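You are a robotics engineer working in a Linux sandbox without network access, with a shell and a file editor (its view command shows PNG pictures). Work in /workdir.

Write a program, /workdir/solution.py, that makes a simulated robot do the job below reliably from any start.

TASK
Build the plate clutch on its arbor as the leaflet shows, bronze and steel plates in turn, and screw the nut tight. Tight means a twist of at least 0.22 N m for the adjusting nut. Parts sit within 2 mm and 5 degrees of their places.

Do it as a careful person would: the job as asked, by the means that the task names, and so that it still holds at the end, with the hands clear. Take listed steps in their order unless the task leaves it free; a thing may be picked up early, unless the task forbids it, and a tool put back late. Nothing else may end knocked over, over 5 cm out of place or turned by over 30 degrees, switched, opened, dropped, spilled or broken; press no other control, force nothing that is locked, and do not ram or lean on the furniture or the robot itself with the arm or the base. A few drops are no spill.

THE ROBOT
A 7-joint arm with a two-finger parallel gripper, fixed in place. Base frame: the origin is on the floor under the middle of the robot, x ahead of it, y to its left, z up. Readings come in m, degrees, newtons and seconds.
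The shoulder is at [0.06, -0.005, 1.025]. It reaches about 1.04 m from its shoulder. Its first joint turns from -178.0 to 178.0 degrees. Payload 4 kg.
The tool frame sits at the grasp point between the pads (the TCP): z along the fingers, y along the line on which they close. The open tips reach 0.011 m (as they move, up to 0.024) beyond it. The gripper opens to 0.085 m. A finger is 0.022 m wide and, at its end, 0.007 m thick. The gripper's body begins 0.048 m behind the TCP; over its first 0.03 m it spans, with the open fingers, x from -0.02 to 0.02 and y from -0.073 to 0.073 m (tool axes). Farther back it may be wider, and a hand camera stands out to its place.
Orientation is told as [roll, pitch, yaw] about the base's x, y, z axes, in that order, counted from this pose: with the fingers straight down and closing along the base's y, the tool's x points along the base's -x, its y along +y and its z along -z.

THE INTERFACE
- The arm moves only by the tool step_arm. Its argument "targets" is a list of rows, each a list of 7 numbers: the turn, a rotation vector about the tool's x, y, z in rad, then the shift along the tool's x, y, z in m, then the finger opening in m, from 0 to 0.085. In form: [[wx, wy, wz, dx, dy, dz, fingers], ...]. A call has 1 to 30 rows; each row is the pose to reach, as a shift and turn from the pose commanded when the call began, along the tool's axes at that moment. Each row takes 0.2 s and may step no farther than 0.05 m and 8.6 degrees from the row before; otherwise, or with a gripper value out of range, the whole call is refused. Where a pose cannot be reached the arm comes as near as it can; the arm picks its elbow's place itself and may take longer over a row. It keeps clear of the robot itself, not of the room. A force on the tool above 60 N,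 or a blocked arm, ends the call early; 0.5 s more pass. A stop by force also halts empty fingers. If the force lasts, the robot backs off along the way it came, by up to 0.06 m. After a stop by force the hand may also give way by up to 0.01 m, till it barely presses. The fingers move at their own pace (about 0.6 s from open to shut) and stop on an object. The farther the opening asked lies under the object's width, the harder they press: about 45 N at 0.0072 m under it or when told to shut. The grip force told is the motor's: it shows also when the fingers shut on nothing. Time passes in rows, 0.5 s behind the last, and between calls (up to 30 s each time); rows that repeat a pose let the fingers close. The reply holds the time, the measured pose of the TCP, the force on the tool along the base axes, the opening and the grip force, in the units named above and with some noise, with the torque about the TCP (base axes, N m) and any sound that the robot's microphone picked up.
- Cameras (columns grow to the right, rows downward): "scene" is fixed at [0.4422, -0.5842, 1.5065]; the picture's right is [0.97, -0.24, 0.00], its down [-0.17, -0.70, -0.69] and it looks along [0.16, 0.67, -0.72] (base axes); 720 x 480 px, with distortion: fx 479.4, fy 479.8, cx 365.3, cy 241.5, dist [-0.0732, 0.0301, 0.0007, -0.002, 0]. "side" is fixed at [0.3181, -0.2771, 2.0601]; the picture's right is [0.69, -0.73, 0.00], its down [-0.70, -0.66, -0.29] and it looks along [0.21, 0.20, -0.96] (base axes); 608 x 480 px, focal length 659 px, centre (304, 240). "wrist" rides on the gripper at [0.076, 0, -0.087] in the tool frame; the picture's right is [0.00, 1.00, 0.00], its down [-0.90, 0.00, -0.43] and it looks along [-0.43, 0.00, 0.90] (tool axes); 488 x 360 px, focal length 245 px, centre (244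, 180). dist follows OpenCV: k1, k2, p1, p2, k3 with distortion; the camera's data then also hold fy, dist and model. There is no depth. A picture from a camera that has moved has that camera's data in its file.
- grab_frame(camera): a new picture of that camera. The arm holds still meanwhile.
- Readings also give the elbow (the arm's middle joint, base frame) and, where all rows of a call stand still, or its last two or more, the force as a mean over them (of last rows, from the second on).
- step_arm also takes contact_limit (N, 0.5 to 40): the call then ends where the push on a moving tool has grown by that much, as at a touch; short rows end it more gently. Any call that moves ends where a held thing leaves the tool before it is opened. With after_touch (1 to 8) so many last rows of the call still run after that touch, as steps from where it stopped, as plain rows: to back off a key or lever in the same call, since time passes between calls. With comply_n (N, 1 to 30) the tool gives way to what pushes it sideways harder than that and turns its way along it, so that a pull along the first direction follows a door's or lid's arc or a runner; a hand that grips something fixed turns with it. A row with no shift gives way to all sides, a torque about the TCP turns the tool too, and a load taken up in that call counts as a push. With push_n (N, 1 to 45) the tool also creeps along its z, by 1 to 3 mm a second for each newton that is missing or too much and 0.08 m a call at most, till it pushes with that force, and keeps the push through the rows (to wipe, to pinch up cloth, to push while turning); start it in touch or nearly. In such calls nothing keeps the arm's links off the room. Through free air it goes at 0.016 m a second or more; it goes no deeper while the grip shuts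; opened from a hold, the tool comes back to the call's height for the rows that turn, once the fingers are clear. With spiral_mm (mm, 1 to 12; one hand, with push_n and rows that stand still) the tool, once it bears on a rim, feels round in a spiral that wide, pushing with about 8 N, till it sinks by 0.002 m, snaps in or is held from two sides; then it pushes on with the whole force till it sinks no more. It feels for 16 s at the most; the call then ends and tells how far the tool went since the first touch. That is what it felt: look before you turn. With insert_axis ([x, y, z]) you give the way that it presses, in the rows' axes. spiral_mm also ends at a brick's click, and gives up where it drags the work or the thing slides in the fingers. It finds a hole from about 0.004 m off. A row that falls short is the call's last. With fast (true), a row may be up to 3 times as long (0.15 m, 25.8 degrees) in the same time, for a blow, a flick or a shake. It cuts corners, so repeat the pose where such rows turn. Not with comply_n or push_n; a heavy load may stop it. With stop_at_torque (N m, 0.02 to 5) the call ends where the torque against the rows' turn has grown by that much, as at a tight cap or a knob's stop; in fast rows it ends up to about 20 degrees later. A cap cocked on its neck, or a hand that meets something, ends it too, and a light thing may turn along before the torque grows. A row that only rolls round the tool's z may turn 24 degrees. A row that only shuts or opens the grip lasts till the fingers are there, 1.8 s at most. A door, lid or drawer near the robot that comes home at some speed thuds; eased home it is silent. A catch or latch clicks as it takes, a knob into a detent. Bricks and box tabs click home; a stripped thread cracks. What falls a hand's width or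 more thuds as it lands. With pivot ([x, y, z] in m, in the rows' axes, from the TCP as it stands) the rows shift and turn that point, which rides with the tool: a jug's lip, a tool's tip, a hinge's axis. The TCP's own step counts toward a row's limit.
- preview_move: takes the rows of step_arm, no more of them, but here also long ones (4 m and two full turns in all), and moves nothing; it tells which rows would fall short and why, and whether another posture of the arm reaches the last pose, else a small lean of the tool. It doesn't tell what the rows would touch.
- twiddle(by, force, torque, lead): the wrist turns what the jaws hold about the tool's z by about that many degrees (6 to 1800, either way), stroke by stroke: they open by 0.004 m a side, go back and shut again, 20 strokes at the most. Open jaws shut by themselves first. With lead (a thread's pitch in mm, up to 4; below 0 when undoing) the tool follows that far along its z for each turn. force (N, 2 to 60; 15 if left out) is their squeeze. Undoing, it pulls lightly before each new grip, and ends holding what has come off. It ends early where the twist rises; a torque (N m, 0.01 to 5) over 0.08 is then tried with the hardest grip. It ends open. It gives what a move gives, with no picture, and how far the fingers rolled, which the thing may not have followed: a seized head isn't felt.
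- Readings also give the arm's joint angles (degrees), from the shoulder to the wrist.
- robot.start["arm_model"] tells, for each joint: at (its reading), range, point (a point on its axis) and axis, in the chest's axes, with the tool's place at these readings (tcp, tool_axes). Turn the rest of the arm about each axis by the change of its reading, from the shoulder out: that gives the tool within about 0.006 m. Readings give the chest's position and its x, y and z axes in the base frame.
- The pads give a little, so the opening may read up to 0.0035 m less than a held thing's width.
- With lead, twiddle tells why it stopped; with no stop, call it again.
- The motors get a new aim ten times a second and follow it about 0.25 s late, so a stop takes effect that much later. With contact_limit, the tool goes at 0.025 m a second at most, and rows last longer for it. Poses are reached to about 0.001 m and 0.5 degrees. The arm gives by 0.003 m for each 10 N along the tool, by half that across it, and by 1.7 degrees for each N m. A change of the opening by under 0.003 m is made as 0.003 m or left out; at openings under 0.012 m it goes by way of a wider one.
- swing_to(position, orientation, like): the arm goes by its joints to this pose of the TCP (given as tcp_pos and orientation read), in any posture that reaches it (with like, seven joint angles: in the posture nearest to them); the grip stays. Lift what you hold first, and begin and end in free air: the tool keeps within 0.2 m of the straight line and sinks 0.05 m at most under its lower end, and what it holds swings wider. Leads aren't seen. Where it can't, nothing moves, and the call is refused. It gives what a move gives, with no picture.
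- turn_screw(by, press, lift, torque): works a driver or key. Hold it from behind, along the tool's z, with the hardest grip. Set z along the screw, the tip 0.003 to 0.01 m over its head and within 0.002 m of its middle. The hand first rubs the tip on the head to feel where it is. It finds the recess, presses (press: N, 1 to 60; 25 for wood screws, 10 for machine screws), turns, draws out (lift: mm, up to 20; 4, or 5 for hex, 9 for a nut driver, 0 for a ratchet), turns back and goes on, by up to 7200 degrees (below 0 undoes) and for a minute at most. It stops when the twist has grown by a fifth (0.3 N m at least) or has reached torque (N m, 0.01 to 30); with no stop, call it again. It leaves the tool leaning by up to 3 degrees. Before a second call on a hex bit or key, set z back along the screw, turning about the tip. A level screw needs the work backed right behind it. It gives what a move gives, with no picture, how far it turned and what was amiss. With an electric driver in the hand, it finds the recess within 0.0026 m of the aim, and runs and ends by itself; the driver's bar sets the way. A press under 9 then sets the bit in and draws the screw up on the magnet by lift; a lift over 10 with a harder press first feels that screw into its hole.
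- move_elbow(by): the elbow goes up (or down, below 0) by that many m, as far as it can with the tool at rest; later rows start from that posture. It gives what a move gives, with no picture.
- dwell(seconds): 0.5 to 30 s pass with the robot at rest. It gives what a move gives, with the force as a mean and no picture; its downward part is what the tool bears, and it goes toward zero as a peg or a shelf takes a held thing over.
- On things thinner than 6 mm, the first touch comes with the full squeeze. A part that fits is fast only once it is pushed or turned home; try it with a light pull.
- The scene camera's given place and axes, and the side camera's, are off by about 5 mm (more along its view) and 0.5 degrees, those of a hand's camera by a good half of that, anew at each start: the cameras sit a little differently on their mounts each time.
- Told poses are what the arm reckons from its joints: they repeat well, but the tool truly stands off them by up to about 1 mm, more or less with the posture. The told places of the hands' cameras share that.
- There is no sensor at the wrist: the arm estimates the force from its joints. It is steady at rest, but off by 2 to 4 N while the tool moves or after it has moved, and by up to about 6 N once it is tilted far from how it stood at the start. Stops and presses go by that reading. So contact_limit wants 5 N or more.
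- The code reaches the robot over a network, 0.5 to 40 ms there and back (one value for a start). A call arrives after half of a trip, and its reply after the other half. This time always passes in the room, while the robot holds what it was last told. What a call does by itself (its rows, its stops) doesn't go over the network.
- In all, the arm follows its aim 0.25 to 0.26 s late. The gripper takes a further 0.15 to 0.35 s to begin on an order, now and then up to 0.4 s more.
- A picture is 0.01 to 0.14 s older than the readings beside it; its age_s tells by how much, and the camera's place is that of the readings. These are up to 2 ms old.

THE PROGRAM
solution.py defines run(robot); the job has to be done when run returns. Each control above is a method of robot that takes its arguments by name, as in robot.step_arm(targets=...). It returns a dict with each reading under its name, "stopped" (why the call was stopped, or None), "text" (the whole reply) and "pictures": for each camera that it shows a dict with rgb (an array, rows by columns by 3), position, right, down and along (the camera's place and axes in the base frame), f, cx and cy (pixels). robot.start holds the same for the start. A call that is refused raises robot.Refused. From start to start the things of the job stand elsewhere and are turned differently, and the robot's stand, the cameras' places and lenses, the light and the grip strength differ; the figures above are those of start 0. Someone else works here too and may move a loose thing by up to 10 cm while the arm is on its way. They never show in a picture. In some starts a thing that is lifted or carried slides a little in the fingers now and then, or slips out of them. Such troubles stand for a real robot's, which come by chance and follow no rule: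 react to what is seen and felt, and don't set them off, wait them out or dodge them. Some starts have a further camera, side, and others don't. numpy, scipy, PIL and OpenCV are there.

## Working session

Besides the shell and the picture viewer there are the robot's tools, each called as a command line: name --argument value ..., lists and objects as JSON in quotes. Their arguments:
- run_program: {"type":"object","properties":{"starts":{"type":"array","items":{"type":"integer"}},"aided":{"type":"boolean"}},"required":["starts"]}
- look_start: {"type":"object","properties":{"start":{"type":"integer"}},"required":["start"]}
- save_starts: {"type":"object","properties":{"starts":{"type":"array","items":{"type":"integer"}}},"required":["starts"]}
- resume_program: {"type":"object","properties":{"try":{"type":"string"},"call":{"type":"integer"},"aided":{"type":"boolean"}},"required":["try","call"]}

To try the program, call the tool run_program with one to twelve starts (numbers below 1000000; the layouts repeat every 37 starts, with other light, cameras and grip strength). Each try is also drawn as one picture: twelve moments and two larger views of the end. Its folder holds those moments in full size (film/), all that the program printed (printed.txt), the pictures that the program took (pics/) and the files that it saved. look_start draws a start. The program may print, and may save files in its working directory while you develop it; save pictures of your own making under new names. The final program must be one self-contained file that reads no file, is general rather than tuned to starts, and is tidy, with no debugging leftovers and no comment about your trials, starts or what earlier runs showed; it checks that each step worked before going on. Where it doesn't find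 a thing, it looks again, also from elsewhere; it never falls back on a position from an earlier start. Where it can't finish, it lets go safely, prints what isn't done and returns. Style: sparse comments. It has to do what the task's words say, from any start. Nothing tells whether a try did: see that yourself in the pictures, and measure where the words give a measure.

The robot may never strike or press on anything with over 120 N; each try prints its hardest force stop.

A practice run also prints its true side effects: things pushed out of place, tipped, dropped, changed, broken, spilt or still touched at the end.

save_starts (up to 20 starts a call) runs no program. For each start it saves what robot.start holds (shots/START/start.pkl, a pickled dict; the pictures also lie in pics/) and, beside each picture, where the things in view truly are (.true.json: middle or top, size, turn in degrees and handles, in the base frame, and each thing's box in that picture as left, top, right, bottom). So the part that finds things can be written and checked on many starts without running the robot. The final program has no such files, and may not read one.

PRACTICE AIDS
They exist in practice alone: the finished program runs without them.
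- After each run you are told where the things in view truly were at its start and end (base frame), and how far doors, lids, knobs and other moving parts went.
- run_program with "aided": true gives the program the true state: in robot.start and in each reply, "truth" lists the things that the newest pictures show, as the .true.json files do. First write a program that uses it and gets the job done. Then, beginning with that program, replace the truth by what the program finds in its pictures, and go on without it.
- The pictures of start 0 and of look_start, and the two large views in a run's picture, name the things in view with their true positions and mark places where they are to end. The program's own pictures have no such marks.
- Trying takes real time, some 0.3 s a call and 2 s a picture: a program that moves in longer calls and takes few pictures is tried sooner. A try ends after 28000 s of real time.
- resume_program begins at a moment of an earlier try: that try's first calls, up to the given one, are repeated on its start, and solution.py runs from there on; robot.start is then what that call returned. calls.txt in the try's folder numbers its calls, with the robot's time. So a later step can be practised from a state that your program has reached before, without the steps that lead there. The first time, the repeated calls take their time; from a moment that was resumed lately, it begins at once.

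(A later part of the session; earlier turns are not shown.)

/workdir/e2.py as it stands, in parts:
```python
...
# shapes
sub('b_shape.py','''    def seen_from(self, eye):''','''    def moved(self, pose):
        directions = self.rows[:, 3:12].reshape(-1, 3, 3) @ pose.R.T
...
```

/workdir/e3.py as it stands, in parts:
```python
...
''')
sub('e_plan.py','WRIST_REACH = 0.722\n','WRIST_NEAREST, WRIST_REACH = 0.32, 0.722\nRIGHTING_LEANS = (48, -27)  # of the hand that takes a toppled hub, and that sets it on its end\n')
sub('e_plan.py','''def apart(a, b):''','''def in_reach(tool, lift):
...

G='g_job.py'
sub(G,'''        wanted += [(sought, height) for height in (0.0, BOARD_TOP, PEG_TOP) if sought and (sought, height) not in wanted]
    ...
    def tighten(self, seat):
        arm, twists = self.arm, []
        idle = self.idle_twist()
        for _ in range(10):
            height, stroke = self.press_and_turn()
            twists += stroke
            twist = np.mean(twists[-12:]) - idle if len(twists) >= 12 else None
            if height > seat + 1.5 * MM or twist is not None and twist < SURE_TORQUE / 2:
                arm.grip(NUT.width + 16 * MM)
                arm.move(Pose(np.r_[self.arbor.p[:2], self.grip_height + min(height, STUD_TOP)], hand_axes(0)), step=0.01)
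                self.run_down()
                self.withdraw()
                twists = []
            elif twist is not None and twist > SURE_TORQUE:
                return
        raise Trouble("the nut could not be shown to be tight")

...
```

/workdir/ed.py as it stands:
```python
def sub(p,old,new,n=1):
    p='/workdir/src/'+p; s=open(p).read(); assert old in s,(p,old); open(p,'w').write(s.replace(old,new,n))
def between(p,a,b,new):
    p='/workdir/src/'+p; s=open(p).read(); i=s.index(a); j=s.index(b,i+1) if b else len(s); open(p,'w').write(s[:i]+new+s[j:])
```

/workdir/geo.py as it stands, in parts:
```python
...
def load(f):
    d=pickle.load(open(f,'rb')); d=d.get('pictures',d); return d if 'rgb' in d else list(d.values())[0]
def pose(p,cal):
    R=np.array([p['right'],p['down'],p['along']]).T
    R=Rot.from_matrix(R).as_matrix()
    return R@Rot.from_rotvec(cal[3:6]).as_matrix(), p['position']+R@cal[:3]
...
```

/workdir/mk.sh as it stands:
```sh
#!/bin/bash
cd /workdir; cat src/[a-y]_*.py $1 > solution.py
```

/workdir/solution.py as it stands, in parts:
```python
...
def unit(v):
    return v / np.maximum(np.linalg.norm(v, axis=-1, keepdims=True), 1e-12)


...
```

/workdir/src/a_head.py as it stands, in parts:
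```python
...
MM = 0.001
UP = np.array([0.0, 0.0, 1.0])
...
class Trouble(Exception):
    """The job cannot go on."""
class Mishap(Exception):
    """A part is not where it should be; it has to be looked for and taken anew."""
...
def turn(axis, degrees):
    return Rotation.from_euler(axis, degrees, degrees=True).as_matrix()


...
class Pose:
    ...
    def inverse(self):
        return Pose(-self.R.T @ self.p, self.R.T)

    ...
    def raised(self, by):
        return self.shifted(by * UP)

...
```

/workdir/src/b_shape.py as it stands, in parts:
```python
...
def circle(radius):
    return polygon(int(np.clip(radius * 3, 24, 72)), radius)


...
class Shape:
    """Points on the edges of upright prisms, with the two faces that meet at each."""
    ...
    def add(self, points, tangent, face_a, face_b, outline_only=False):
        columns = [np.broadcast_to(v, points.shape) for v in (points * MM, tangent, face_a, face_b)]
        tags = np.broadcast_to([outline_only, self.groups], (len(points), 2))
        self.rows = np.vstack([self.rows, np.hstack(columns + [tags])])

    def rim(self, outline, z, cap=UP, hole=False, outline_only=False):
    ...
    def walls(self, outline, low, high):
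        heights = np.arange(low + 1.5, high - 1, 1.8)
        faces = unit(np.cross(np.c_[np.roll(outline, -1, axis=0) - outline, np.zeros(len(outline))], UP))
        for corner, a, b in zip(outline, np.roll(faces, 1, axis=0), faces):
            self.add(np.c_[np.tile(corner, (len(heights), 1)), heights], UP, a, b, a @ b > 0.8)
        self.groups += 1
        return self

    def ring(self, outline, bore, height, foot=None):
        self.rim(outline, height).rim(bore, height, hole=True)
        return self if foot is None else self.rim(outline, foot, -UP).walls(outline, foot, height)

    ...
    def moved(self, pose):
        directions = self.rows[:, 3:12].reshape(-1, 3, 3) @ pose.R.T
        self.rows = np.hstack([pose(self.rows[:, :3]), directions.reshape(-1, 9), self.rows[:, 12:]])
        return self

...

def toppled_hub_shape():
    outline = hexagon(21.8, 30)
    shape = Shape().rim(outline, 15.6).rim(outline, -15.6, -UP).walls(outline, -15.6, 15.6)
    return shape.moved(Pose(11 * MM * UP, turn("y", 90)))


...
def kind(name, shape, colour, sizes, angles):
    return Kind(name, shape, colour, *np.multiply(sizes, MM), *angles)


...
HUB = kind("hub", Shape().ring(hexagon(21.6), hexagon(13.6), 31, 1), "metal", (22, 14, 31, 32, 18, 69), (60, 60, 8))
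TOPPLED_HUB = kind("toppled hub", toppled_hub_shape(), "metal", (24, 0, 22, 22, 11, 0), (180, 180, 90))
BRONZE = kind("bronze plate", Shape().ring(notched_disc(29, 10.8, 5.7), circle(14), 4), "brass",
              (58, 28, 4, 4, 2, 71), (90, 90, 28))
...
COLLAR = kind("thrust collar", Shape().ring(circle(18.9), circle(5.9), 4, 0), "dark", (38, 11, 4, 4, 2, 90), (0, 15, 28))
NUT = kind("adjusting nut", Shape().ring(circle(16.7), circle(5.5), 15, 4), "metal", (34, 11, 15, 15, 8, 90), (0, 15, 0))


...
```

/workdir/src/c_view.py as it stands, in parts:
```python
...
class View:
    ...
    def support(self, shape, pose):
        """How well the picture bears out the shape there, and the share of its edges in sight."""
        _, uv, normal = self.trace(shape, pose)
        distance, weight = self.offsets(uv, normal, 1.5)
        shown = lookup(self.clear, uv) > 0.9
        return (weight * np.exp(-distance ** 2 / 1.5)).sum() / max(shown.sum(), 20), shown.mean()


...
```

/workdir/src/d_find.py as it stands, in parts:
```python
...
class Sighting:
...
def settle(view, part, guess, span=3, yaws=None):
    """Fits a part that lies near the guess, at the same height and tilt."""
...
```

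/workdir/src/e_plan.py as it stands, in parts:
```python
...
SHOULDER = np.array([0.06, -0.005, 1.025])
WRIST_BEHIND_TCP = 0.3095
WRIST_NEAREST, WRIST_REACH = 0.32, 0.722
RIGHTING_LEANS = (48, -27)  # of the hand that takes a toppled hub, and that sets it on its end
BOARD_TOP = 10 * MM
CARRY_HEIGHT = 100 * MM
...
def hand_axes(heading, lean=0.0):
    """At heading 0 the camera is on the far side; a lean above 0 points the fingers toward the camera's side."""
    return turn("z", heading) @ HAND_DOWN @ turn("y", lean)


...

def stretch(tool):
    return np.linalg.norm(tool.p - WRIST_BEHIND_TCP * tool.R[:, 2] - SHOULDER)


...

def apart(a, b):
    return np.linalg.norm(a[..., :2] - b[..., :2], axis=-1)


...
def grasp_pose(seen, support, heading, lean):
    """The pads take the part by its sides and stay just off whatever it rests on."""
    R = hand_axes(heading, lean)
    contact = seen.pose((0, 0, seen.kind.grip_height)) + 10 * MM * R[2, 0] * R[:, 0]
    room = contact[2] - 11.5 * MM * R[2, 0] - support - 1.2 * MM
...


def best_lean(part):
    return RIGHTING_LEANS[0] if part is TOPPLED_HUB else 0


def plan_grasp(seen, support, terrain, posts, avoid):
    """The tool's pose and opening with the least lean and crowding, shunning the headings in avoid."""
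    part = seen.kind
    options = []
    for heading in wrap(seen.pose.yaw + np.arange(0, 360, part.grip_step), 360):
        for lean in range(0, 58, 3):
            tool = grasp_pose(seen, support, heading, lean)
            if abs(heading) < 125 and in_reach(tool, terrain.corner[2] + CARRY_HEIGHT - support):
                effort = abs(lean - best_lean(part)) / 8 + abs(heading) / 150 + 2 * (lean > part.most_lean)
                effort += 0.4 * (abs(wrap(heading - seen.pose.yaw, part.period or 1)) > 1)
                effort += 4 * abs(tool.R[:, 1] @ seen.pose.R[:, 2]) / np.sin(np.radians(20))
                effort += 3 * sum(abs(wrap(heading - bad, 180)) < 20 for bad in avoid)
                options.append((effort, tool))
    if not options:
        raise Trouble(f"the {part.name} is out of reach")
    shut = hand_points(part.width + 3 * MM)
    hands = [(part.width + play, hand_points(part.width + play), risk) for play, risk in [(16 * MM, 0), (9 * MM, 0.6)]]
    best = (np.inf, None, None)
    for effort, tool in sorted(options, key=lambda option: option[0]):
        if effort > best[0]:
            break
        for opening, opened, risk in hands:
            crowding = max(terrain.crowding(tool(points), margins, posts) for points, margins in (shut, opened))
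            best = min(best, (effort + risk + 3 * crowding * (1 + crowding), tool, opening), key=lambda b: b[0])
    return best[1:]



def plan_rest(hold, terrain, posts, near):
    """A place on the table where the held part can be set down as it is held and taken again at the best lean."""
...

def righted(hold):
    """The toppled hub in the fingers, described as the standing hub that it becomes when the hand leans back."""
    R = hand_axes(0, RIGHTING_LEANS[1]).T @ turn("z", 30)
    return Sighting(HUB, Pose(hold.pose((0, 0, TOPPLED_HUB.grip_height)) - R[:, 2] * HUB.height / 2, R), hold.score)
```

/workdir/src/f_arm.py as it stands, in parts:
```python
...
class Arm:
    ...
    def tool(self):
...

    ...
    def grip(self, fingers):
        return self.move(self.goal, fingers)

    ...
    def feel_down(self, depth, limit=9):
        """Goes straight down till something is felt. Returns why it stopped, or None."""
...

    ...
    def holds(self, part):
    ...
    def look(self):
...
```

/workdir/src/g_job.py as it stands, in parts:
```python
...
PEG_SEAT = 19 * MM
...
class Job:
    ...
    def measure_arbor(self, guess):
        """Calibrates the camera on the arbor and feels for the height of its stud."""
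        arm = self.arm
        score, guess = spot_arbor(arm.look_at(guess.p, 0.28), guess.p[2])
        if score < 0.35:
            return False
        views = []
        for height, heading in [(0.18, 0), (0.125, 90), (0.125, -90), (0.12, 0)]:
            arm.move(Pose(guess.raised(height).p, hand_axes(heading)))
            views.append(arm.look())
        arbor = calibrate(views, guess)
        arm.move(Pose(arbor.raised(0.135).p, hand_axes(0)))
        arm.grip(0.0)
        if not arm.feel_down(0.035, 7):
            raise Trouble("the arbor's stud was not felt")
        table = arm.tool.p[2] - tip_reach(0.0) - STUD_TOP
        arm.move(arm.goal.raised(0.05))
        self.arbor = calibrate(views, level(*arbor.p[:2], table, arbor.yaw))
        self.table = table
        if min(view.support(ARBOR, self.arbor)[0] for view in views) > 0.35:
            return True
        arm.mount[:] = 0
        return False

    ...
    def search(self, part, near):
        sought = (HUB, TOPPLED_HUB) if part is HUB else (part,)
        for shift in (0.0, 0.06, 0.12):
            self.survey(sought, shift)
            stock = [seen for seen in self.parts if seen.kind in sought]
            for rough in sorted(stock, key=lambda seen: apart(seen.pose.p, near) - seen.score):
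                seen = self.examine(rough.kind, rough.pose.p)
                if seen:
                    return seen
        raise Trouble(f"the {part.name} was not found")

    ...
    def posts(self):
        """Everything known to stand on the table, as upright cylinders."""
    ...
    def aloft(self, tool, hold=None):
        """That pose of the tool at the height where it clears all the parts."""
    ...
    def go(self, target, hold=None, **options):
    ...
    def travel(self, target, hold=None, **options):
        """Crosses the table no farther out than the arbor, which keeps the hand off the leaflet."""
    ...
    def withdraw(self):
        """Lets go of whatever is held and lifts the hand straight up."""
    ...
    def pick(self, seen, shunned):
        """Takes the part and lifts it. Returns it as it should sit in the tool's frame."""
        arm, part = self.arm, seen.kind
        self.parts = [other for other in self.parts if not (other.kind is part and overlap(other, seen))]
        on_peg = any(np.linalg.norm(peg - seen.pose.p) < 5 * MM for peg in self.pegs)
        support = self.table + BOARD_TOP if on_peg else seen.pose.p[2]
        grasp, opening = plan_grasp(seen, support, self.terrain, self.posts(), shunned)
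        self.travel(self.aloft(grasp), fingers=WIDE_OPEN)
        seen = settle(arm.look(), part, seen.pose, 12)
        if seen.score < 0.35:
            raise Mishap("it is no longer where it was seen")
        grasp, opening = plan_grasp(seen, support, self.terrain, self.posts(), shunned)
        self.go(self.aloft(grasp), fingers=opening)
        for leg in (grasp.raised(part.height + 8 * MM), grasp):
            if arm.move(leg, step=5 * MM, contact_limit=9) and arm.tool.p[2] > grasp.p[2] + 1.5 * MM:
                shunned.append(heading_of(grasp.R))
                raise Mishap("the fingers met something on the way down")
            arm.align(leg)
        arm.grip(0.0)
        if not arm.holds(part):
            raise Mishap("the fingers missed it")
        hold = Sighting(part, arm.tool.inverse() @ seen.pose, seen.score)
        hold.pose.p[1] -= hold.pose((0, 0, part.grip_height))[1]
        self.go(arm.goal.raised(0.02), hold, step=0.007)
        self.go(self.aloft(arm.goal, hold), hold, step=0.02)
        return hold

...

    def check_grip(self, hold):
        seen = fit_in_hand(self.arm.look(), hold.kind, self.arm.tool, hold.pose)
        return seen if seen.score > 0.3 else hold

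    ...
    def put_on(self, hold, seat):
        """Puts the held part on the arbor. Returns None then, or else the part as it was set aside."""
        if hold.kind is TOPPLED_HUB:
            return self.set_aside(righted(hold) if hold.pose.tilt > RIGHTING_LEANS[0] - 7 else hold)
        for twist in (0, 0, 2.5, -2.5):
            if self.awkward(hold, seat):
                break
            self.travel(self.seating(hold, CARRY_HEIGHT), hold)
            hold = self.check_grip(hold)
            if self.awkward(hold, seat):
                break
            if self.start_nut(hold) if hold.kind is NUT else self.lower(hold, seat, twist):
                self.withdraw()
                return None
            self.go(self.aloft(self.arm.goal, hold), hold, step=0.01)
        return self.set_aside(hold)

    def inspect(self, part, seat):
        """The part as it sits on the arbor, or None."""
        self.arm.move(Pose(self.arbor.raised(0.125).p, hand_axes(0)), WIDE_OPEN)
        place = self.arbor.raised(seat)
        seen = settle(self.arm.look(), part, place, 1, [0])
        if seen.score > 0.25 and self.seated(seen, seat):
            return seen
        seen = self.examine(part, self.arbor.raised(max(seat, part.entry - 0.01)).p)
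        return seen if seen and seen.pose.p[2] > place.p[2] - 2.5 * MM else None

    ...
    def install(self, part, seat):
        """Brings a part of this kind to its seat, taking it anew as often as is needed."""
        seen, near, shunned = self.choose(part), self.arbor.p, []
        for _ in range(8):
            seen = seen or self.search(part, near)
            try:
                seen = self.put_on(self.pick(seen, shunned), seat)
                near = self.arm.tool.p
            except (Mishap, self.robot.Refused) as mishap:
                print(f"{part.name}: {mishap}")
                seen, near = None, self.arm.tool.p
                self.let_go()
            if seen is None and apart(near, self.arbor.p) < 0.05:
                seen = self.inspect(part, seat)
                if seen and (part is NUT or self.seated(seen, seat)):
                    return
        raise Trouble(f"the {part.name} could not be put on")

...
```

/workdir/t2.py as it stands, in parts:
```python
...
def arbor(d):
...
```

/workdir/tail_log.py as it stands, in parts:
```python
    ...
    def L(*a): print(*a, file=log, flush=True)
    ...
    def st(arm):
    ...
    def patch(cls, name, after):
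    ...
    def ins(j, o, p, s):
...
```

```bash
cd /workdir && cat tail_r.py; python3 - <<'EOF'
exec(open('ed.py').read())
sub('b_shape.py','''def toppled_hub_shape():''','''def nut_shape():
    return Shape().ring(circle(16.7), circle(5.5), 15, 4)


def toppled_hub_shape():''')
sub('b_shape.py','''NUT = kind("adjusting nut", Shape().ring(circle(16.7), circle(5.5), 15, 4), "metal", (34, 11, 15, 15, 8, 90), (0, 15, 0))
''','''NUT = kind("adjusting nut", nut_shape(), "metal", (34, 11, 15, 15, 8, 90), (0, 15, 0))

TOPPLED_HUB = kind("toppled hub", toppled_hub_shape(), "metal", (24, 0, 22, 22, 11, 0), (180, 180, 90))
NUT_BOSS = Shape().rim(circle(9.4), 15)
UPTURNED_NUT = kind("upturned nut", Shape().ring(circle(16.7), circle(9.4), 11, 0).rim(circle(5.5), 15, hole=True),
                    "metal", (34, 11, 11, 15, 5.5, 0), (0, 15, 90))
NUT_ON_EDGE = kind("nut on edge", nut_on_edge_shape(), "metal", (34, 0, 34, 34, 17, 0), (360, 180, 90))
RIGHTS_TO = {TOPPLED_HUB: HUB, UPTURNED_NUT: NUT_ON_EDGE, NUT_ON_EDGE: NUT}
''')
sub('b_shape.py','''TOPPLED_HUB = kind("toppled hub", toppled_hub_shape(), "metal", (24, 0, 22, 22, 11, 0), (180, 180, 90))
BRONZE''','BRONZE')
sub('b_shape.py','''def nut_shape():
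    return Shape().ring(circle(16.7), circle(5.5), 15, 4)
''','''def nut_on_edge_shape():
    shape = Shape().rim(circle(16.7), 5.5).rim(circle(16.7), -5.5, -UP).walls(circle(16.7), -5.5, 5.5)
    shape.rim(circle(9.4), 9.5).rim(circle(5.5), 9.5, hole=True).rim(circle(5.5), -5.5, -UP, hole=True)
    return shape.moved(Pose(17 * MM * UP, turn("y", 90)))
''')
sub('b_shape.py','nut_shape(), "metal", (34, 11, 15','Shape().ring(circle(16.7), circle(5.5), 15, 4), "metal", (34, 11, 15')
sub('b_shape.py','''UPTURNED_NUT = kind("upturned nut", Shape().ring(circle(16.7), circle(9.4), 11, 0).rim(circle(5.5), 15, hole=True),
                    "metal", (34, 11, 11, 15, 5.5, 0), (0, 15, 90))''','''UPTURNED_NUT = kind("upturned nut", upturned_nut_shape(), "metal", (34, 11, 11, 15, 5.5, 0), (0, 15, 90))''')
sub('b_shape.py','''def nut_on_edge_shape():
    shape = Shape().rim(circle(16.7), 5.5).rim(circle(16.7), -5.5, -UP).walls(circle(16.7), -5.5, 5.5)
    shape.rim(circle(9.4), 9.5).rim(circle(5.5), 9.5, hole=True).rim(circle(5.5), -5.5, -UP, hole=True)
    return shape.moved(Pose(17 * MM * UP, turn("y", 90)))
''','''def upturned_nut_shape():
    shape = Shape().rim(circle(16.7), 11).rim(circle(16.7), 0, -UP).walls(circle(16.7), 0, 11)
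    return shape.ring(circle(9.4), circle(5.5), 15)


def nut_on_edge_shape():
    shape = upturned_nut_shape().rim(circle(5.5), 0, -UP, hole=True)
    return shape.moved(Pose(MM * np.array([-5.5, 0, 17]), turn("y", 90)))
''')
sub('e_plan.py','''RIGHTING_LEANS = (48, -27)  # of the hand that takes a toppled hub, and that sets it on its end''','''RIGHTING_LEAN = 48  # of the hand that takes a part which is to get a quarter turn''')
sub('e_plan.py','return RIGHTING_LEANS[0] if part is TOPPLED_HUB else 0','return RIGHTING_LEAN if part in RIGHTS_TO else 0')
between('e_plan.py','def righted(hold):',None,'''def righted(hold):
    """The part in the fingers, described as what it becomes when the hand leans back by a quarter turn."""
    part = RIGHTS_TO[hold.kind]
    R = hand_axes(0, hold.pose.tilt - 90).T @ turn("z", part.period / 2 * (part is HUB))
    return Sighting(part, Pose(hold.pose((0, 0, hold.kind.grip_height)) - R[:, 2] * part.height / 2, R), hold.score)
''')
sub('e_plan.py','turn("z", part.period / 2 * (part is HUB))','turn("z", 30 if part is HUB else 0)')
sub('g_job.py','''        sought = (HUB, TOPPLED_HUB) if part is HUB else (part,)
''','''        sought = [part] + [fallen for fallen, right in RIGHTS_TO.items() if right is part]
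''')
sub('g_job.py','''        seen = settle(arm.look(), part, seen.pose, 12)
        if seen.score < 0.35:
            raise Mishap("it is no longer where it was seen")
''','''        view = arm.look()
        seen = settle(view, part, seen.pose, 12)
        if seen.score < 0.35:
            raise Mishap("it is no longer where it was seen")
        if part is NUT and view.support(NUT_BOSS, seen.pose)[0] > 0.18:
            seen = settle(view, UPTURNED_NUT, seen.pose)
''')
between('g_job.py','''        arm.grip(0.0)
        if not arm.holds(part):
            raise Mishap("the fingers missed it")''','    def check_grip(','''        return self.lift(seen)

    def lift(self, seen):
        """Shuts the fingers on the part and lifts it. Returns it as it should sit in the tool's frame."""
        arm, part = self.arm, seen.kind
        arm.grip(0.0)
        if not arm.holds(part):
            raise Mishap("the fingers missed it")
        hold = Sighting(part, arm.tool.inverse() @ seen.pose, seen.score)
        hold.pose.p[1] -= hold.pose((0, 0, part.grip_height))[1]
        self.go(arm.goal.raised(0.02), hold, step=0.007)
        self.go(self.aloft(arm.goal, hold), hold, step=0.02)
        return hold

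    def set_down(self, hold):
        place = plan_rest(hold, self.terrain, self.posts(), self.arbor.p)
        self.travel(self.aloft(place @ hold.pose.inverse(), hold), hold)
        self.arm.feel_down(CARRY_HEIGHT + 6 * MM)
        if not self.arm.holds(hold.kind):
            raise Mishap("it slipped out of the fingers")
        return Sighting(hold.kind, place, hold.score)

    def set_aside(self, hold):
        """Puts the part on a free spot of the table, to be taken with a better grip."""
        seen = self.set_down(hold)
        self.withdraw()
        return seen

    def set_right(self, hold):
        """Stands a fallen part up. A nut on its rim stays between the fingers, so that it cannot roll off."""
        if hold.pose.tilt < RIGHTING_LEAN - 4:
            return self.set_aside(hold)
        if hold.kind is UPTURNED_NUT:
            seen = self.set_down(righted(hold))
            self.arm.grip(NUT.width + 5 * MM)
            self.go(grasp_pose(seen, self.table, seen.pose.yaw, RIGHTING_LEAN))
            hold = self.lift(seen)
        return self.set_aside(righted(hold))

''')
sub('g_job.py','''        if hold.kind is TOPPLED_HUB:
            return self.set_aside(righted(hold) if hold.pose.tilt > RIGHTING_LEANS[0] - 7 else hold)
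''','''        if hold.kind in RIGHTS_TO:
            return self.set_right(hold)
''')
sub('g_job.py','''        """Takes the part and lifts it. Returns it as it should sit in the tool's frame."""
''','''        """Looks at the part once more, then takes and lifts it."""
''')
sub('g_job.py','''        for _ in range(8):
            seen = seen or''','''        for _ in range(10):
            seen = seen or''')
EOF
grep -n "grab_frame" runs/034_start41/calls.txt | awk '$2>495 && $2<520' | head -3; awk '$2>499 && $2<504' runs/034_start41/calls.txt
```

```text
_run = run
def run(robot):
    import pickle, traceback, time
    log = open('log.txt', 'w'); pics = []; calls = []; T = [None]
    TN = {'clutch washer':WASHER,'clutch drum':DRUM,'clutch hub':HUB,'bronze clutch plate':BRONZE,'steel clutch plate':STEEL,'pressure plate':PRESSURE,'thrust collar':COLLAR,'adjusting nut':NUT}
    def L(*a): print(*a, file=log, flush=True)
    def r1(v): return np.round(np.array(v, float), 1).tolist()
    def lk(self):
        r = self.robot.grab_frame(camera='wrist'); p = dict(r['pictures']['wrist']); T[0] = r.get('truth')
        pics.append(dict(pictures={'wrist': p}, truth=r.get('truth'), state={k: self.reply[k] for k in ('tcp_pos', 'orientation', 'opening', 'clock')}))
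        return View(p, self.mount, [self.tool(s) for s in hand_solids(self.reply['opening'])])
    Arm.look = lk
    def err(part, pose):
        c = pose((0, 0, part.height / 2)); best = None
        for t in T[0] or []:
            if TN.get(t['name']) is part:
                d = c - t['centre']
                if best is None or np.linalg.norm(d) < np.linalg.norm(best[0]): best = d, t
        if best is None: return ''
        return 'err %s yaw %.1f tilt %.1f/%s' % (r1(best[0] * 1000), wrap(pose.yaw - best[1]['yaw'] + 90, part.period) if part.period else 0, pose.tilt, best[1].get('tilt'))
    def st(arm):
        r = arm.reply
        return 't%.0f p%s h%.0f l%.0f F%s o%.1f' % (r['clock'], r1(np.array(r['tcp_pos']) * 1000), heading_of(arm.tool.R), arm.tool.tilt, r1(r['ft_force']), r['opening'] * 1000)
    def patch(cls, name, after):
        f = getattr(cls, name)
        def g(self, *a, **k):
            try: out = f(self, *a, **k)
            except Mishap as m:
                L('  MISHAP in', name, m, st(self.arm if cls is Job else self)); raise
            calls.append((name, len(pics))); after(self, out, *a, **k); return out
        setattr(cls, name, g)
    J = []
    patch(Job, 'survey', lambda j, o, *a: (J.append(j), L('survey', len(pics), j.table, r1(j.arbor.p * 1000), round(j.arbor.yaw, 1), [(s.kind.name[:3], round(float(s.score), 2)) for s in j.parts])))
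    patch(Job, 'pick', lambda j, o, *a: L(o.kind.name, '#%d' % (len(pics) - 1), 'score %.2f' % o.score, 'grip', j.arm.reply['gripper_force'], st(j.arm)))
    def cg(j, o, hold):
        pics[-1]['hold'] = (o.kind.name, hold.pose.p, hold.pose.R)
        L('  grip #%d score %.2f' % (len(pics) - 1, o.score), 'KEPT' if o is hold else '', 'moved', r1((o.pose.p - hold.pose.p) * 1000), r1(np.degrees(rotation_vector(o.pose.R @ hold.pose.R.T))), err(o.kind, j.arm.tool @ o.pose))
    patch(Job, 'check_grip', cg)
    patch(Job, 'lower', lambda j, o, hold, seat, tw: L('  lower', o, 'h %.1f seat %.0f' % (j.height_of(hold) * 1000, seat * 1000), st(j.arm)))
    patch(Arm, 'feel_around', lambda a, o: L('  SPIRAL', a.reply['stopped'], st(a)))
    patch(Job, 'set_aside', lambda j, o, h: L('  ASIDE', r1(o.pose.p * 1000)))
    patch(Job, 'examine', lambda j, o, p, n: L('  EXAMINE #%d' % (len(pics) - 1), o and (round(o.score, 2), r1(o.pose.p * 1000), err(p, o.pose))))
    def ins(j, o, p, s):
        pics[-1]['inspect'] = (p.name, s)
        L('  inspect #%d' % (len(pics) - 1), o and (round(float(o.score), 2), r1((o.pose.p - j.arbor.raised(s).p) * 1000), round(float(wrap(o.pose.yaw, p.period or 1)), 1), err(p, o.pose)))
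    patch(Job, 'inspect', ins)
    patch(Job, 'twiddle', lambda j, o, by: L('  twiddle', j.arm.reply['fingers rolled'], o, st(j.arm)))
    def nutyaw(j):
        r = j.robot.grab_frame(camera='scene') if T[0] else {}
        return [t['yaw'] for t in r.get('truth') or [] if t['name'] == 'adjusting nut']
    patch(Job, 'press_and_turn', lambda j, o: L('  press h %.1f twist %.2fx%d' % (o[0] * 1000, np.mean(o[1] or [0]), len(o[1])), 'yaw', nutyaw(j), st(j.arm)))
    patch(Job, 'idle_twist', lambda j, o: L('  idle %.2f' % o, nutyaw(j)))
    patch(Job, 'press_by', lambda j, o, *k: L('      by', o and o[:40], r1((j.arm.goal.p - j.arm.tool.p) * 1000), j.arm.reply['moment'][2], st(j.arm)))
    patch(Arm, 'sink', lambda a, o, t: L('    sink', bool(o), r1((a.tool.p - t.p) * 1000), r1(np.degrees(rotation_vector(a.tool.R @ t.R.T)))))
    ins0 = Job.install
    def install(self, part, seat):
        L('INSTALL', part.name); return ins0(self, part, seat)
    Job.install = install
    fo = Arm.follow
    STD = ('clock', 'tcp_pos', 'orientation', 'ft_force', 'mean force', 'moment', 'opening', 'gripper_force', 'joint', 'elbow', 'chest', 'stopped', 'truth')
    def follow(self, poses, **k):
        o = fo(self, poses, **k)
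        if o: L('    stop:', o[:70], st(self))
        for line in self.reply['text'].splitlines():
            if line.strip() and not line.startswith(STD): L('    text:', line[:150])
        return o
    Arm.follow = follow
    try: _run(robot)
    except Exception: L(traceback.format_exc()); raise
    finally:
        pickle.dump(dict(pics=pics, calls=calls, mount=J[0].arm.mount if J else None, arbor=(J[0].arbor.p, J[0].arbor.R) if J else None), open('log.pkl', 'wb'))

_init = Job.__init__
def init(self, robot):
    _init(self, robot); self.done = 2
Job.__init__ = init
STACK_ALL = STACK
_inst = Job.install
def inst(self, part, seat):
    if part is not HUB: raise Trouble('test ends')
    return _inst(self, part, seat)
Job.install = inst
422:422 504.9 s grab_frame
424:424 506.9 s grab_frame
426:426 508.6 s grab_frame
417 499.1 s step_arm
418 500.7 s step_arm
419 501.5 s step_arm
420 502.6 s step_arm
```

```bash
cd /workdir && cat > mkr.py <<'EOF'
import sys,pickle,subprocess
run,done,last=sys.argv[1],int(sys.argv[2]),int(sys.argv[3]); extra=open(sys.argv[4]).read() if len(sys.argv)>4 else ''
d=pickle.load(open(f'runs/{run}/log.pkl','rb'))
t=open('tail_log.py').read()+f'''
def find_arbor(self):
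    self.arm.mount[:] = {d['mount'].tolist()}
    self.arbor = Pose(np.array({d['arbor'][0].tolist()}), np.array({d['arbor'][1].tolist()})); self.table = self.arbor.p[2]
    self.pegs = [self.arbor.p + (x, y, PEG_SEAT) for x, y in [(-.137,.27),(-.045,.29),(-.045,.198),(.047,.29),(.047,.198),(-.045,-.2),(-.045,-.285),(.045,-.2),(.045,-.285)]]
    self.done = {done}
Job.find_arbor = find_arbor
_inst = Job.install
def inst(self, part, seat):
    if self.done > {last}: raise Trouble('test ends')
    return _inst(self, part, seat)
Job.install = inst
'''+extra
open('tail_r.py','w').write(t); subprocess.run(['./mk.sh','tail_r.py'])
EOF
python3 - <<'EOF'
s=open('/workdir/tail_log.py').read()
s=s.replace("""    patch(Job, 'examine',""","""    patch(Job, 'set_down', lambda j, o, h: L('    down', o.kind.name, st(j.arm)))
    patch(Job, 'examine',""")
s=s.replace("if TN.get(t['name']) is part:","if TN.get(t['name']) is {UPTURNED_NUT: NUT, NUT_ON_EDGE: NUT, TOPPLED_HUB: HUB}.get(part, part):")
s=s.replace("L('  EXAMINE #%d' % (len(pics) - 1), o and","L('  EXAMINE #%d' % (len(pics) - 1), p.name, o and")
open('/workdir/tail_log.py','w').write(s)
EOF
python3 mkr.py 034_start41 12 12
```

```text
(no output)
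```

resume_program --try "034_start41" --call 420 --aided true

```text
start 41: the program ran to its end; ended at 878 s after 195 calls; force stops 0; side effects: none; picture: runs/035_start41/film.png
truly, at the start (base frame, m): clutch washer middle [0.538, 0.28, 0.761], turned -90.0 degrees; clutch drum middle [0.555, 0.118, 0.762], turned -72.0 degrees; clutch hub middle [0.805, 0.179, 0.756], turned 61.0 degrees; bronze clutch plate middle [0.63, 0.3, 0.761], turned -90.0 degrees; steel clutch plate middle [0.63, -0.19, 0.761], turned -73.0 degrees; bronze clutch plate middle [0.63, 0.208, 0.761], turned -68.0 degrees; steel clutch plate middle [0.63, -0.275, 0.761], turned -39.0 degrees; bronze clutch plate middle [0.722, 0.3, 0.761], turned -46.0 degrees; steel clutch plate middle [0.72, -0.19, 0.761], turned -5.0 degrees; bronze clutch plate middle [0.722, 0.208, 0.761], turned -24.0 degrees; pressure plate middle [0.524, -0.238, 0.745], turned 31.0 degrees; thrust collar middle [0.72, -0.275, 0.761], turned -90.0 degrees; adjusting nut middle [0.759, -0.101, 0.747], turned -53.0 degrees
truly, at the end (base frame, m): clutch washer middle [0.675, 0.01, 0.764], turned -92.0 degrees; clutch drum middle [0.675, 0.01, 0.788], turned -94.0 degrees; clutch hub middle [0.675, 0.01, 0.794], turned 85.0 degrees; bronze clutch plate middle [0.675, 0.011, 0.788], turned -95.0 degrees; steel clutch plate middle [0.675, 0.01, 0.784], turned -95.0 degrees; bronze clutch plate middle [0.675, 0.01, 0.78], turned -94.0 degrees; steel clutch plate middle [0.675, 0.01, 0.792], turned -36.0 degrees; bronze clutch plate middle [0.675, 0.01, 0.804], turned -95.0 degrees; steel clutch plate middle [0.675, 0.01, 0.8], turned -37.0 degrees; bronze clutch plate middle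 [0.675, 0.01, 0.796], turned -5.0 degrees; pressure plate middle [0.675, 0.01, 0.811], turned 22.0 degrees; thrust collar middle [0.676, 0.01, 0.818], turned -16.0 degrees; adjusting nut middle [0.675, 0.01, 0.828], turned 43.0 degrees; clutch leaflet middle [0.953, 0.126, 0.873], turned -91.0 degrees
adjusting nut: it slipped out of the fingers
adjusting nut: it slipped out of the fingers
The clutch is built and its nut is tight.
```

```bash
cd /workdir && grep -v "^      by" runs/035_start41/log.txt | cut -c1-170 | head -40
```

```text
survey 6 0.7398000024944593 [674.8, 10.2, 739.8] 0.0 [('adj', 0.74), ('thr', 0.48), ('adj', 0.47), ('thr', 0.47), ('thr', 0.47)]
INSTALL adjusting nut
    stop: stopped in row 1: the held thing left the tool; the commanded pose is  t539 p[775.2, -139.5, 789.3] h15 l48 F[-1.0, 2.2, -0.3] o0.0
  MISHAP in pick it slipped out of the fingers t539 p[775.2, -139.5, 789.3] h15 l48 F[-1.0, 2.2, -0.3] o0.0
survey 13 0.7398000024944593 [674.8, 10.2, 739.8] 0.0 [('adj', 0.73), ('adj', 0.49), ('thr', 0.48), ('thr', 0.47), ('thr', 0.46)]
  EXAMINE #14 adjusting nut (np.float64(0.74), [793.0, -122.7, 739.8], 'err [0.0, 0.3, 0.3] yaw 0.0 tilt 0.0/180')
upturned nut #15 score 0.81 grip 28.8 t580 p[781.5, -122.3, 864.7] h0 l48 F[-1.4, 1.6, -1.8] o33.9
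    stop: stopped in row 17: the held thing left the tool; the commanded pose is t585 p[556.8, 53.2, 869.4] h45 l42 F[-0.5, -0.6, -3.0] o0.0
    text: heard: thud
  MISHAP in set_down it slipped out of the fingers t585 p[556.8, 53.2, 869.4] h45 l42 F[-0.5, -0.6, -3.0] o0.0
survey 22 0.7398000024944593 [674.8, 10.2, 739.8] 0.0 [('adj', 0.91), ('adj', 0.51), ('thr', 0.49), ('thr', 0.48), ('thr', 0.46)]
  EXAMINE #23 adjusting nut (np.float64(0.84), [577.2, 19.3, 739.8], 'err [0.2, 0.3, 0.3] yaw 0.0 tilt 0.0/0')
adjusting nut #24 score 0.84 grip 28.6 t629 p[577.0, 19.4, 866.7] h0 l0 F[-0.7, -0.1, -0.3] o33.9
  grip #25 score 0.72  moved [-0.0, -0.2, 0.0] [-0.0, 0.0, -0.0] err [-0.1, 0.7, 0.7] yaw 0.0 tilt 0.1/1
    sink False [-0.1, -0.3, 0.4] [-0.0, -0.0, 0.1]
    stop: stopped in row 4: the force on the tool changed by as much as was aske t636 p[674.8, 10.0, 855.0] h0 l0 F[-0.9, -0.1, 0.6] o33.9
    stop: stopped in row 10: the force on the tool changed by as much as was ask t653 p[674.4, 9.9, 847.9] h-160 l0 F[0.1, -0.3, -0.7] o33.6
  twiddle 900.0 None t726 p[674.8, 10.0, 844.3] h180 l1 F[-1.5, -0.3, -0.9] o50.6
  twiddle 626.0 it turns too hard, or the strokes slip, at about 0.34 N m t805 p[674.6, 8.9, 843.8] h-106 l0 F[-1.8, 1.5, -0.1] o49.9
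  inspect #26 (0.77, [0.4, 0.0, 0.0], 0.0, 'err [0.2, 0.2, 0.3] yaw 0.0 tilt 0.0/0')
  idle -0.18 [49.0]
    sink False [0.3, -0.2, 0.2] [0.0, 0.0, -0.1]
    stop: stopped in row 3: the force on the tool changed by as much as was aske t827 p[675.2, 10.5, 859.8] h20 l0 F[-1.3, 0.3, 1.1] o19.8
    stop: stopped in row 6: the held thing left the tool; the commanded pose is  t838 p[675.9, 8.0, 869.2] h-4 l2 F[-1.3, -0.5, -2.6] o19.8
  press h 80.5 twist 0.12x5 yaw [48.0] t839 p[675.4, 7.8, 874.7] h-4 l2 F[-1.0, 0.2, -2.8] o19.8
    sink False [-0.5, 0.5, -0.2] [0.0, 0.0, 0.0]
    stop: stopped in row 3: the force on the tool changed by as much as was aske t846 p[674.1, 10.8, 860.0] h20 l0 F[-0.3, 0.4, 1.4] o19.8
    stop: stopped in row 6: the held thing left the tool; the commanded pose is  t858 p[676.5, 8.9, 868.2] h-7 l2 F[-0.9, 0.7, -3.1] o18.9
  press h 80.7 twist 0.16x6 yaw [43.0] t858 p[676.4, 9.2, 874.5] h-8 l2 F[-1.0, 0.4, -2.0] o18.9
    sink False [-0.5, -0.3, -0.3] [0.0, -0.3, -0.0]
    stop: stopped in row 3: the force on the tool changed by as much as was aske t865 p[674.7, 9.9, 859.9] h20 l0 F[-1.6, 0.7, 1.3] o18.9
  press h 80.6 twist 0.08x5 yaw [43.0] t876 p[676.7, 7.8, 875.2] h-4 l2 F[-0.2, 1.5, -2.3] o18.9
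```

```bash
cd /workdir && awk '$2>598 && $2<606' runs/034_start41/calls.txt; python3 mkr.py 034_start41 12 12; cat >> solution.py <<'EOF'
def sn(self, hold): raise Trouble('test ends')
Job.start_nut = sn
EOF
```

```text
486 599.6 s step_arm
487 600.4 s step_arm
488 601.1 s step_arm
489 601.9 s step_arm
490 603.5 s step_arm
491 604.2 s step_arm
492 605.9 s step_arm
```

```bash
cd /workdir && awk '$2>588 && $2<600' runs/034_start41/calls.txt
```

```text
480 590.8 s step_arm
481 591.8 s step_arm
482 593.3 s step_arm
483 594.7 s step_arm
484 594.8 s grab_frame
485 596.1 s step_arm
486 599.6 s step_arm
```

resume_program --try "034_start41" --call 484 --aided true

```text
start 41: the program ran to its end; ended at 712 s after 79 calls; force stops 0; side effects: none; picture: runs/036_start41/film.png
truly, at the start (base frame, m): clutch washer middle [0.538, 0.28, 0.761], turned -90.0 degrees; clutch drum middle [0.555, 0.118, 0.762], turned -72.0 degrees; clutch hub middle [0.805, 0.179, 0.756], turned 61.0 degrees; bronze clutch plate middle [0.63, 0.3, 0.761], turned -90.0 degrees; steel clutch plate middle [0.63, -0.19, 0.761], turned -73.0 degrees; bronze clutch plate middle [0.63, 0.208, 0.761], turned -68.0 degrees; steel clutch plate middle [0.63, -0.275, 0.761], turned -39.0 degrees; bronze clutch plate middle [0.722, 0.3, 0.761], turned -46.0 degrees; steel clutch plate middle [0.72, -0.19, 0.761], turned -5.0 degrees; bronze clutch plate middle [0.722, 0.208, 0.761], turned -24.0 degrees; pressure plate middle [0.524, -0.238, 0.745], turned 31.0 degrees; thrust collar middle [0.72, -0.275, 0.761], turned -90.0 degrees; adjusting nut middle [0.759, -0.101, 0.747], turned -53.0 degrees
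truly, at the end (base frame, m): clutch drum middle [0.675, 0.01, 0.788], turned -90.0 degrees; bronze clutch plate middle [0.675, 0.01, 0.788], turned -90.0 degrees; bronze clutch plate middle [0.675, 0.01, 0.78], turned -90.0 degrees; bronze clutch plate middle [0.675, 0.01, 0.804], turned -90.0 degrees; bronze clutch plate middle [0.675, 0.01, 0.796], turned 0.0 degrees; pressure plate middle [0.676, 0.01, 0.811], turned 30.0 degrees; thrust collar middle [0.675, 0.01, 0.819], turned -90.0 degrees; adjusting nut middle [0.675, 0.01, 0.836], turned 63.0 degrees; clutch leaflet middle [0.953, 0.126, 0.873], turned -91.0 degrees
adjusting nut: it is no longer where it was seen
Stopped: test ends. Not done: adjusting nut.
```

```bash
cd /workdir && grep -v "^      by" runs/036_start41/log.txt | cut -c1-170 | head -40
```

```text
survey 6 0.7398000024944593 [674.8, 10.2, 739.8] 0.0 [('adj', 0.74), ('adj', 0.48), ('thr', 0.48), ('thr', 0.47), ('thr', 0.46)]
INSTALL adjusting nut
upturned nut #6 score 0.81 grip 29.1 t635 p[766.4, -156.6, 866.3] h30 l48 F[-2.3, 1.4, 0.2] o33.9
    stop: stopped in row 27: the force on the tool changed by as much as was ask t646 p[557.3, 54.6, 768.2] h45 l42 F[-0.8, 0.1, 0.1] o33.9
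    down nut on edge t646 p[557.3, 54.6, 768.2] h45 l42 F[-0.8, 0.1, 0.1] o33.9
    stop: the arm fell short t663 p[560.6, 111.4, 854.1] h-0 l40 F[-2.2, 0.7, -1.9] o33.9
    text: out of reach, approached as far as the arm can: row 2 (row 2: joint 6 at its end (1 is at the shoulder); short by 0.006 m and 3.0 degrees)
    down adjusting nut t663 p[560.6, 111.4, 854.1] h-0 l40 F[-2.2, 0.7, -1.9] o33.9
    text: heard: thud
  ASIDE [542.8, 112.2, 739.8]
  MISHAP in pick it is no longer where it was seen t667 p[542.7, 111.9, 862.5] h0 l0 F[-0.8, 0.2, -2.4] o85.1
survey 14 0.7398000024944593 [674.8, 10.2, 739.8] 0.0 [('adj', 0.82), ('adj', 0.52), ('thr', 0.48), ('thr', 0.47), ('thr', 0.46)]
  EXAMINE #15 adjusting nut (np.float64(0.83), [692.3, 117.5, 739.8], 'err [0.3, 0.5, 0.3] yaw 0.0 tilt 0.0/0')
adjusting nut #16 score 0.85 grip 28.9 t705 p[691.5, 117.1, 866.4] h-0 l0 F[-0.7, -0.1, -2.1] o33.9
  grip #17 score 0.69  moved [0.0, -0.2, -0.0] [-0.0, -0.0, 0.0] err [-0.3, 0.2, -0.3] yaw 0.0 tilt 0.2/0
    stop: stopped in row 6: the force on the tool changed by as much as was aske t708 p[674.7, 9.9, 854.4] h0 l0 F[-2.0, 1.3, 0.8] o33.9
```

```bash
cd /workdir && python3 - <<'EOF'
import pickle,numpy as np
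d=pickle.load(open('shots/0/start.pkl','rb'))
m=d['arm_model']
print(type(m), m.keys() if isinstance(m,dict) else len(m))
for j in (m['joints'] if isinstance(m,dict) else m): print(j)
print({k:v for k,v in m.items() if k!='joints'})
EOF
```

```text
<class 'dict'> dict_keys(['at', 'range', 'point', 'axis', 'slides', 'tcp', 'tool_axes'])Traceback (most recent call last):
  File "<stdin>", line 5, in <module>
KeyError: 'joints'
```

```bash
cd /workdir && python3 - <<'EOF'
import pickle,numpy as np
d=pickle.load(open('shots/0/start.pkl','rb'))
m=d['arm_model']
for k,v in m.items(): print(k,v)
P=np.array(m['point']); print(np.linalg.norm(P[3]-P[1]),np.linalg.norm(P[5]-P[3]),np.linalg.norm(m['tcp']-P[5]))
EOF
```

```text
at [-0.02, 17.39, -37.39, 95.31, 11.09, 71.0, 140.32]
range [[-175.0, 175.0], [-126.0, 126.0], [-175.0, 175.0], [2.0, 145.0], [-175.0, 175.0], [-117.0, 117.0], [-175.0, 175.0]]
point [[0.06, 0.0, -0.1284], [0.06, -0.0054, 0.0], [0.1229, -0.0118, 0.2008], [0.182, -0.0067, 0.4027], [0.33, 0.1243, 0.3362], [0.4069, 0.1884, 0.3018], [0.407, 0.1886, 0.1343]]
axis [[0.0, 0.0, 1.0], [0.0004, 1.0, 0.0], [-0.2988, 0.0001, -0.9543], [-0.5792, 0.7948, 0.1814], [-0.7276, -0.6043, 0.3247], [-0.6391, 0.7691, -0.0005], [-0.0011, -0.0002, 1.0]]
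slides [False, False, False, False, False, False, False]
tcp [0.4072, 0.1886, -0.0077]
tool_axes [[-1.0, -0.0007, -0.0011], [-0.0007, 1.0, 0.0002], [0.0011, 0.0002, -1.0]]
0.4207766390853941 0.31436416780542914 0.3095002100160838
```

```bash
cd /workdir && python3 - <<'EOF'
exec(open('ed.py').read())
sub('e_plan.py','''WRIST_BEHIND_TCP = 0.3095
WRIST_NEAREST, WRIST_REACH = 0.32, 0.722
''','''UPPER_ARM, FOREARM, WRIST_BEHIND_TCP = 0.4208, 0.3144, 0.3095
WRIST_NEAREST, WRIST_REACH = 0.32, 0.722
MOST_WRIST_BEND = 106
''')
between('e_plan.py','def stretch(tool):','def apart(','''def to_wrist(tool):
    return tool.p - WRIST_BEHIND_TCP * tool.R[:, 2] - SHOULDER


def stretch(tool):
    return np.linalg.norm(to_wrist(tool))


def wrist_bend(tool):
    """The angle between forearm and hand, with the elbow up."""
    length, along = stretch(tool), unit(to_wrist(tool))
    dip = np.arccos(min(1.0, (length ** 2 + FOREARM ** 2 - UPPER_ARM ** 2) / (2 * length * FOREARM)))
    forearm = np.cos(dip) * along + np.sin(dip) * unit(along[2] * along - UP)
    return np.degrees(np.arccos(np.clip(forearm @ tool.R[:, 2], -1, 1)))


def in_reach(tool, lift):
    above = tool.raised(lift)
    return WRIST_NEAREST < stretch(tool) and stretch(above) < WRIST_REACH and wrist_bend(above) < MOST_WRIST_BEND


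''')
sub('e_plan.py','''    return best[1:]



''','''    return best[1:]


''')
EOF
cat > t20.py <<'EOF'
exec(open('dev.py').read())
print(wrist_bend(Pose(np.array([.5606,.1114,.8541]),hand_axes(0,-40))),wrist_bend(Pose(np.array([.557,.054,.868]),hand_axes(45,-42))),wrist_bend(Pose(np.array([.623,.01,.857]),hand_axes(0,0))),wrist_bend(Pose(np.array([.75,.01,.865]),hand_axes(0,0))))
for h in (0,45,90): print(h,[(x,round(wrist_bend(Pose(np.array([x,0,.87]),hand_axes(h,-42)))),round(stretch(Pose(np.array([x,0,.87]),hand_axes(h,-42))),2)) for x in (.4,.45,.5,.55,.6,.65,.7)])
EOF
python3 t20.py;  python3 mkr.py 034_start41 12 12; cat >> solution.py <<'EOF'
def sn(self, hold): raise Trouble('test ends')
Job.start_nut = sn
EOF
```

```text
118.11840565549595 107.71170090497132 59.279634062565165 83.46258907873472
0 [(0.4, 91, np.float64(0.55)), (0.45, 98, np.float64(0.6)), (0.5, 106, np.float64(0.65)), (0.55, 118, np.float64(0.7)), (0.6, 138, np.float64(0.75)), (0.65, 137, np.float64(0.8)), (0.7, 137, np.float64(0.85))]
45 [(0.4, 83, np.float64(0.51)), (0.45, 88, np.float64(0.56)), (0.5, 95, np.float64(0.61)), (0.55, 102, np.float64(0.66)), (0.6, 113, np.float64(0.71)), (0.65, 129, np.float64(0.76)), (0.7, 128, np.float64(0.8))]
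90 [(0.4, 63, np.float64(0.41)), (0.45, 65, np.float64(0.45)), (0.5, 68, np.float64(0.49)), (0.55, 72, np.float64(0.54)), (0.6, 76, np.float64(0.58)), (0.65, 80, np.float64(0.63)), (0.7, 87, np.float64(0.68))]
```

resume_program --try "034_start41" --call 484 --aided true

```text
start 41: the program ran to its end; ended at 695 s after 62 calls; force stops 0; side effects: none; picture: runs/037_start41/film.png
truly, at the start (base frame, m): clutch washer middle [0.538, 0.28, 0.761], turned -90.0 degrees; clutch drum middle [0.555, 0.118, 0.762], turned -72.0 degrees; clutch hub middle [0.805, 0.179, 0.756], turned 61.0 degrees; bronze clutch plate middle [0.63, 0.3, 0.761], turned -90.0 degrees; steel clutch plate middle [0.63, -0.19, 0.761], turned -73.0 degrees; bronze clutch plate middle [0.63, 0.208, 0.761], turned -68.0 degrees; steel clutch plate middle [0.63, -0.275, 0.761], turned -39.0 degrees; bronze clutch plate middle [0.722, 0.3, 0.761], turned -46.0 degrees; steel clutch plate middle [0.72, -0.19, 0.761], turned -5.0 degrees; bronze clutch plate middle [0.722, 0.208, 0.761], turned -24.0 degrees; pressure plate middle [0.524, -0.238, 0.745], turned 31.0 degrees; thrust collar middle [0.72, -0.275, 0.761], turned -90.0 degrees; adjusting nut middle [0.759, -0.101, 0.747], turned -53.0 degrees
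truly, at the end (base frame, m): clutch drum middle [0.675, 0.01, 0.788], turned -90.0 degrees; bronze clutch plate middle [0.675, 0.01, 0.788], turned -90.0 degrees; bronze clutch plate middle [0.675, 0.01, 0.78], turned -90.0 degrees; bronze clutch plate middle [0.675, 0.01, 0.804], turned -90.0 degrees; bronze clutch plate middle [0.675, 0.01, 0.796], turned 0.0 degrees; pressure plate middle [0.676, 0.01, 0.811], turned 30.0 degrees; thrust collar middle [0.675, 0.01, 0.819], turned -90.0 degrees; adjusting nut middle [0.675, 0.01, 0.836], turned 127.0 degrees; clutch leaflet middle [0.953, 0.126, 0.873], turned -91.0 degrees
Stopped: test ends. Not done: adjusting nut.
```

```bash
cd /workdir && grep -v "^      by" runs/037_start41/log.txt | cut -c1-170 | head -40
```

```text
survey 6 0.7398000024944593 [674.8, 10.2, 739.8] 0.0 [('adj', 0.74), ('thr', 0.49), ('thr', 0.48), ('adj', 0.47), ('thr', 0.45)]
INSTALL adjusting nut
upturned nut #6 score 0.83 grip 29.1 t636 p[766.8, -157.8, 866.3] h30 l48 F[-0.6, 2.5, -1.4] o33.9
    stop: stopped in row 27: the force on the tool changed by as much as was ask t648 p[555.5, -21.6, 768.9] h-45 l42 F[-0.3, 1.3, 0.6] o33.6
    down nut on edge t648 p[555.5, -21.6, 768.9] h-45 l42 F[-0.3, 1.3, 0.6] o33.6
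    stop: stopped in row 26: the force on the tool changed by as much as was ask t667 p[531.1, 28.6, 765.2] h45 l42 F[-0.9, 0.7, -0.8] o33.6
    down adjusting nut t667 p[531.1, 28.6, 765.2] h45 l42 F[-0.9, 0.7, -0.8] o33.6
  ASIDE [518.8, 16.2, 739.8]
adjusting nut #7 score 0.87 grip 28.9 t688 p[520.7, 16.3, 868.0] h-0 l0 F[-0.4, -0.8, -3.4] o33.6
  grip #8 score 0.78  moved [0.1, -0.3, -0.0] [0.0, -0.0, 0.0] err [-0.9, 0.7, -0.1] yaw 0.0 tilt 0.2/0
    stop: stopped in row 6: the force on the tool changed by as much as was aske t692 p[674.6, 10.0, 855.7] h-0 l0 F[-2.1, 0.8, 0.3] o33.6
```

```bash
cd /workdir && cat > t21.py <<'EOF'
import glob,re,collections,numpy as np
S=collections.defaultdict(list)
for f in glob.glob('runs/0[23][05-9]_*/log.txt')+glob.glob('runs/034*/log.txt'):
    for l in open(f):
        if l.startswith('INSTALL'): cur=l[8:14]
        m=re.match(r'  inspect #\d+ \((?:np.float64\()?([\d.]+)',l)
        if m: S[cur].append(float(m[1]))
for k,v in S.items(): print(k,len(v),np.sort(v)[:8],np.median(v))
EOF
python3 t21.py
python3 - <<'EOF'
exec(open('/workdir/ed.py').read())
sub('g_job.py','''    def inspect(self, part, seat):
        """The part as it sits on the arbor, or None."""''','''    def inspect(self, part, seat, felt):
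        """The part as it sits on the arbor, or None. If it was felt going on, a fainter picture will do."""''')
sub('g_job.py','if seen.score > 0.25 and self.seated','if seen.score > (0.25 if felt else 0.45) and self.seated')
sub('g_job.py','''                near = self.arm.tool.p
            except''','''                near, felt = self.arm.tool.p, True
            except''')
sub('g_job.py','seen, near = None, self.arm.tool.p','seen, near, felt = None, self.arm.tool.p, False')
sub('g_job.py','self.inspect(part, seat)','self.inspect(part, seat, felt)')
s=open('/workdir/tail_log.py').read().replace('def ins(j, o, p, s):','def ins(j, o, p, s, f):')
open('/workdir/tail_log.py','w').write(s)
EOF
cat > inj.py <<'EOF'

_travel = Job.travel
def travel(self, target, hold=None, **k):
    if not hasattr(self, 'rng'):
        self.rng = np.random.default_rng(int(abs(self.arbor.p).sum() * 1e7)); self.tried = set()
    if hold is not None and self.done not in self.tried and apart(target.p, self.arbor.p) < .03:
        self.tried.add(self.done)
        if self.rng.random() < .4:
            r, a = .04 * self.rng.random() ** 2, self.rng.random() * 6.28
            t = Pose(target.p + (r * np.cos(a), r * np.sin(a), 0), target.R @ turn('z', self.rng.normal() * 3))
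            _travel(self, t, hold, **k); self.arm.grip(hold.kind.width + .012); self.arm.grip(0.0)
            raise Mishap('test drop %.0f mm' % (r * 1000))
    return _travel(self, target, hold, **k)
Job.travel = travel
def sn(self, hold): raise Trouble('test ends')
Job.start_nut = sn
EOF
cat tail_log.py inj.py > tail_i.py; ./mk.sh tail_i.py
```

```text
adjust 68 [0.43 0.48 0.52 0.52 0.53 0.55 0.55 0.55] 0.74
washer 30 [0.7  0.7  0.71 0.71 0.71 0.72 0.72 0.73] 0.75
drum
 30 [0.51 0.52 0.53 0.55 0.57 0.57 0.59 0.6 ] 0.645
hub
 30 [0.44 0.46 0.47 0.48 0.49 0.49 0.5  0.5 ] 0.52
bronze 120 [0.26 0.32 0.38 0.44 0.44 0.44 0.45 0.45] 0.66
steel  90 [0.51 0.52 0.52 0.53 0.53 0.53 0.53 0.54] 0.595
pressu 30 [0.6  0.62 0.63 0.64 0.64 0.65 0.66 0.66] 0.68
thrust 30 [0.46 0.48 0.5  0.53 0.55 0.58 0.58 0.58] 0.63
```

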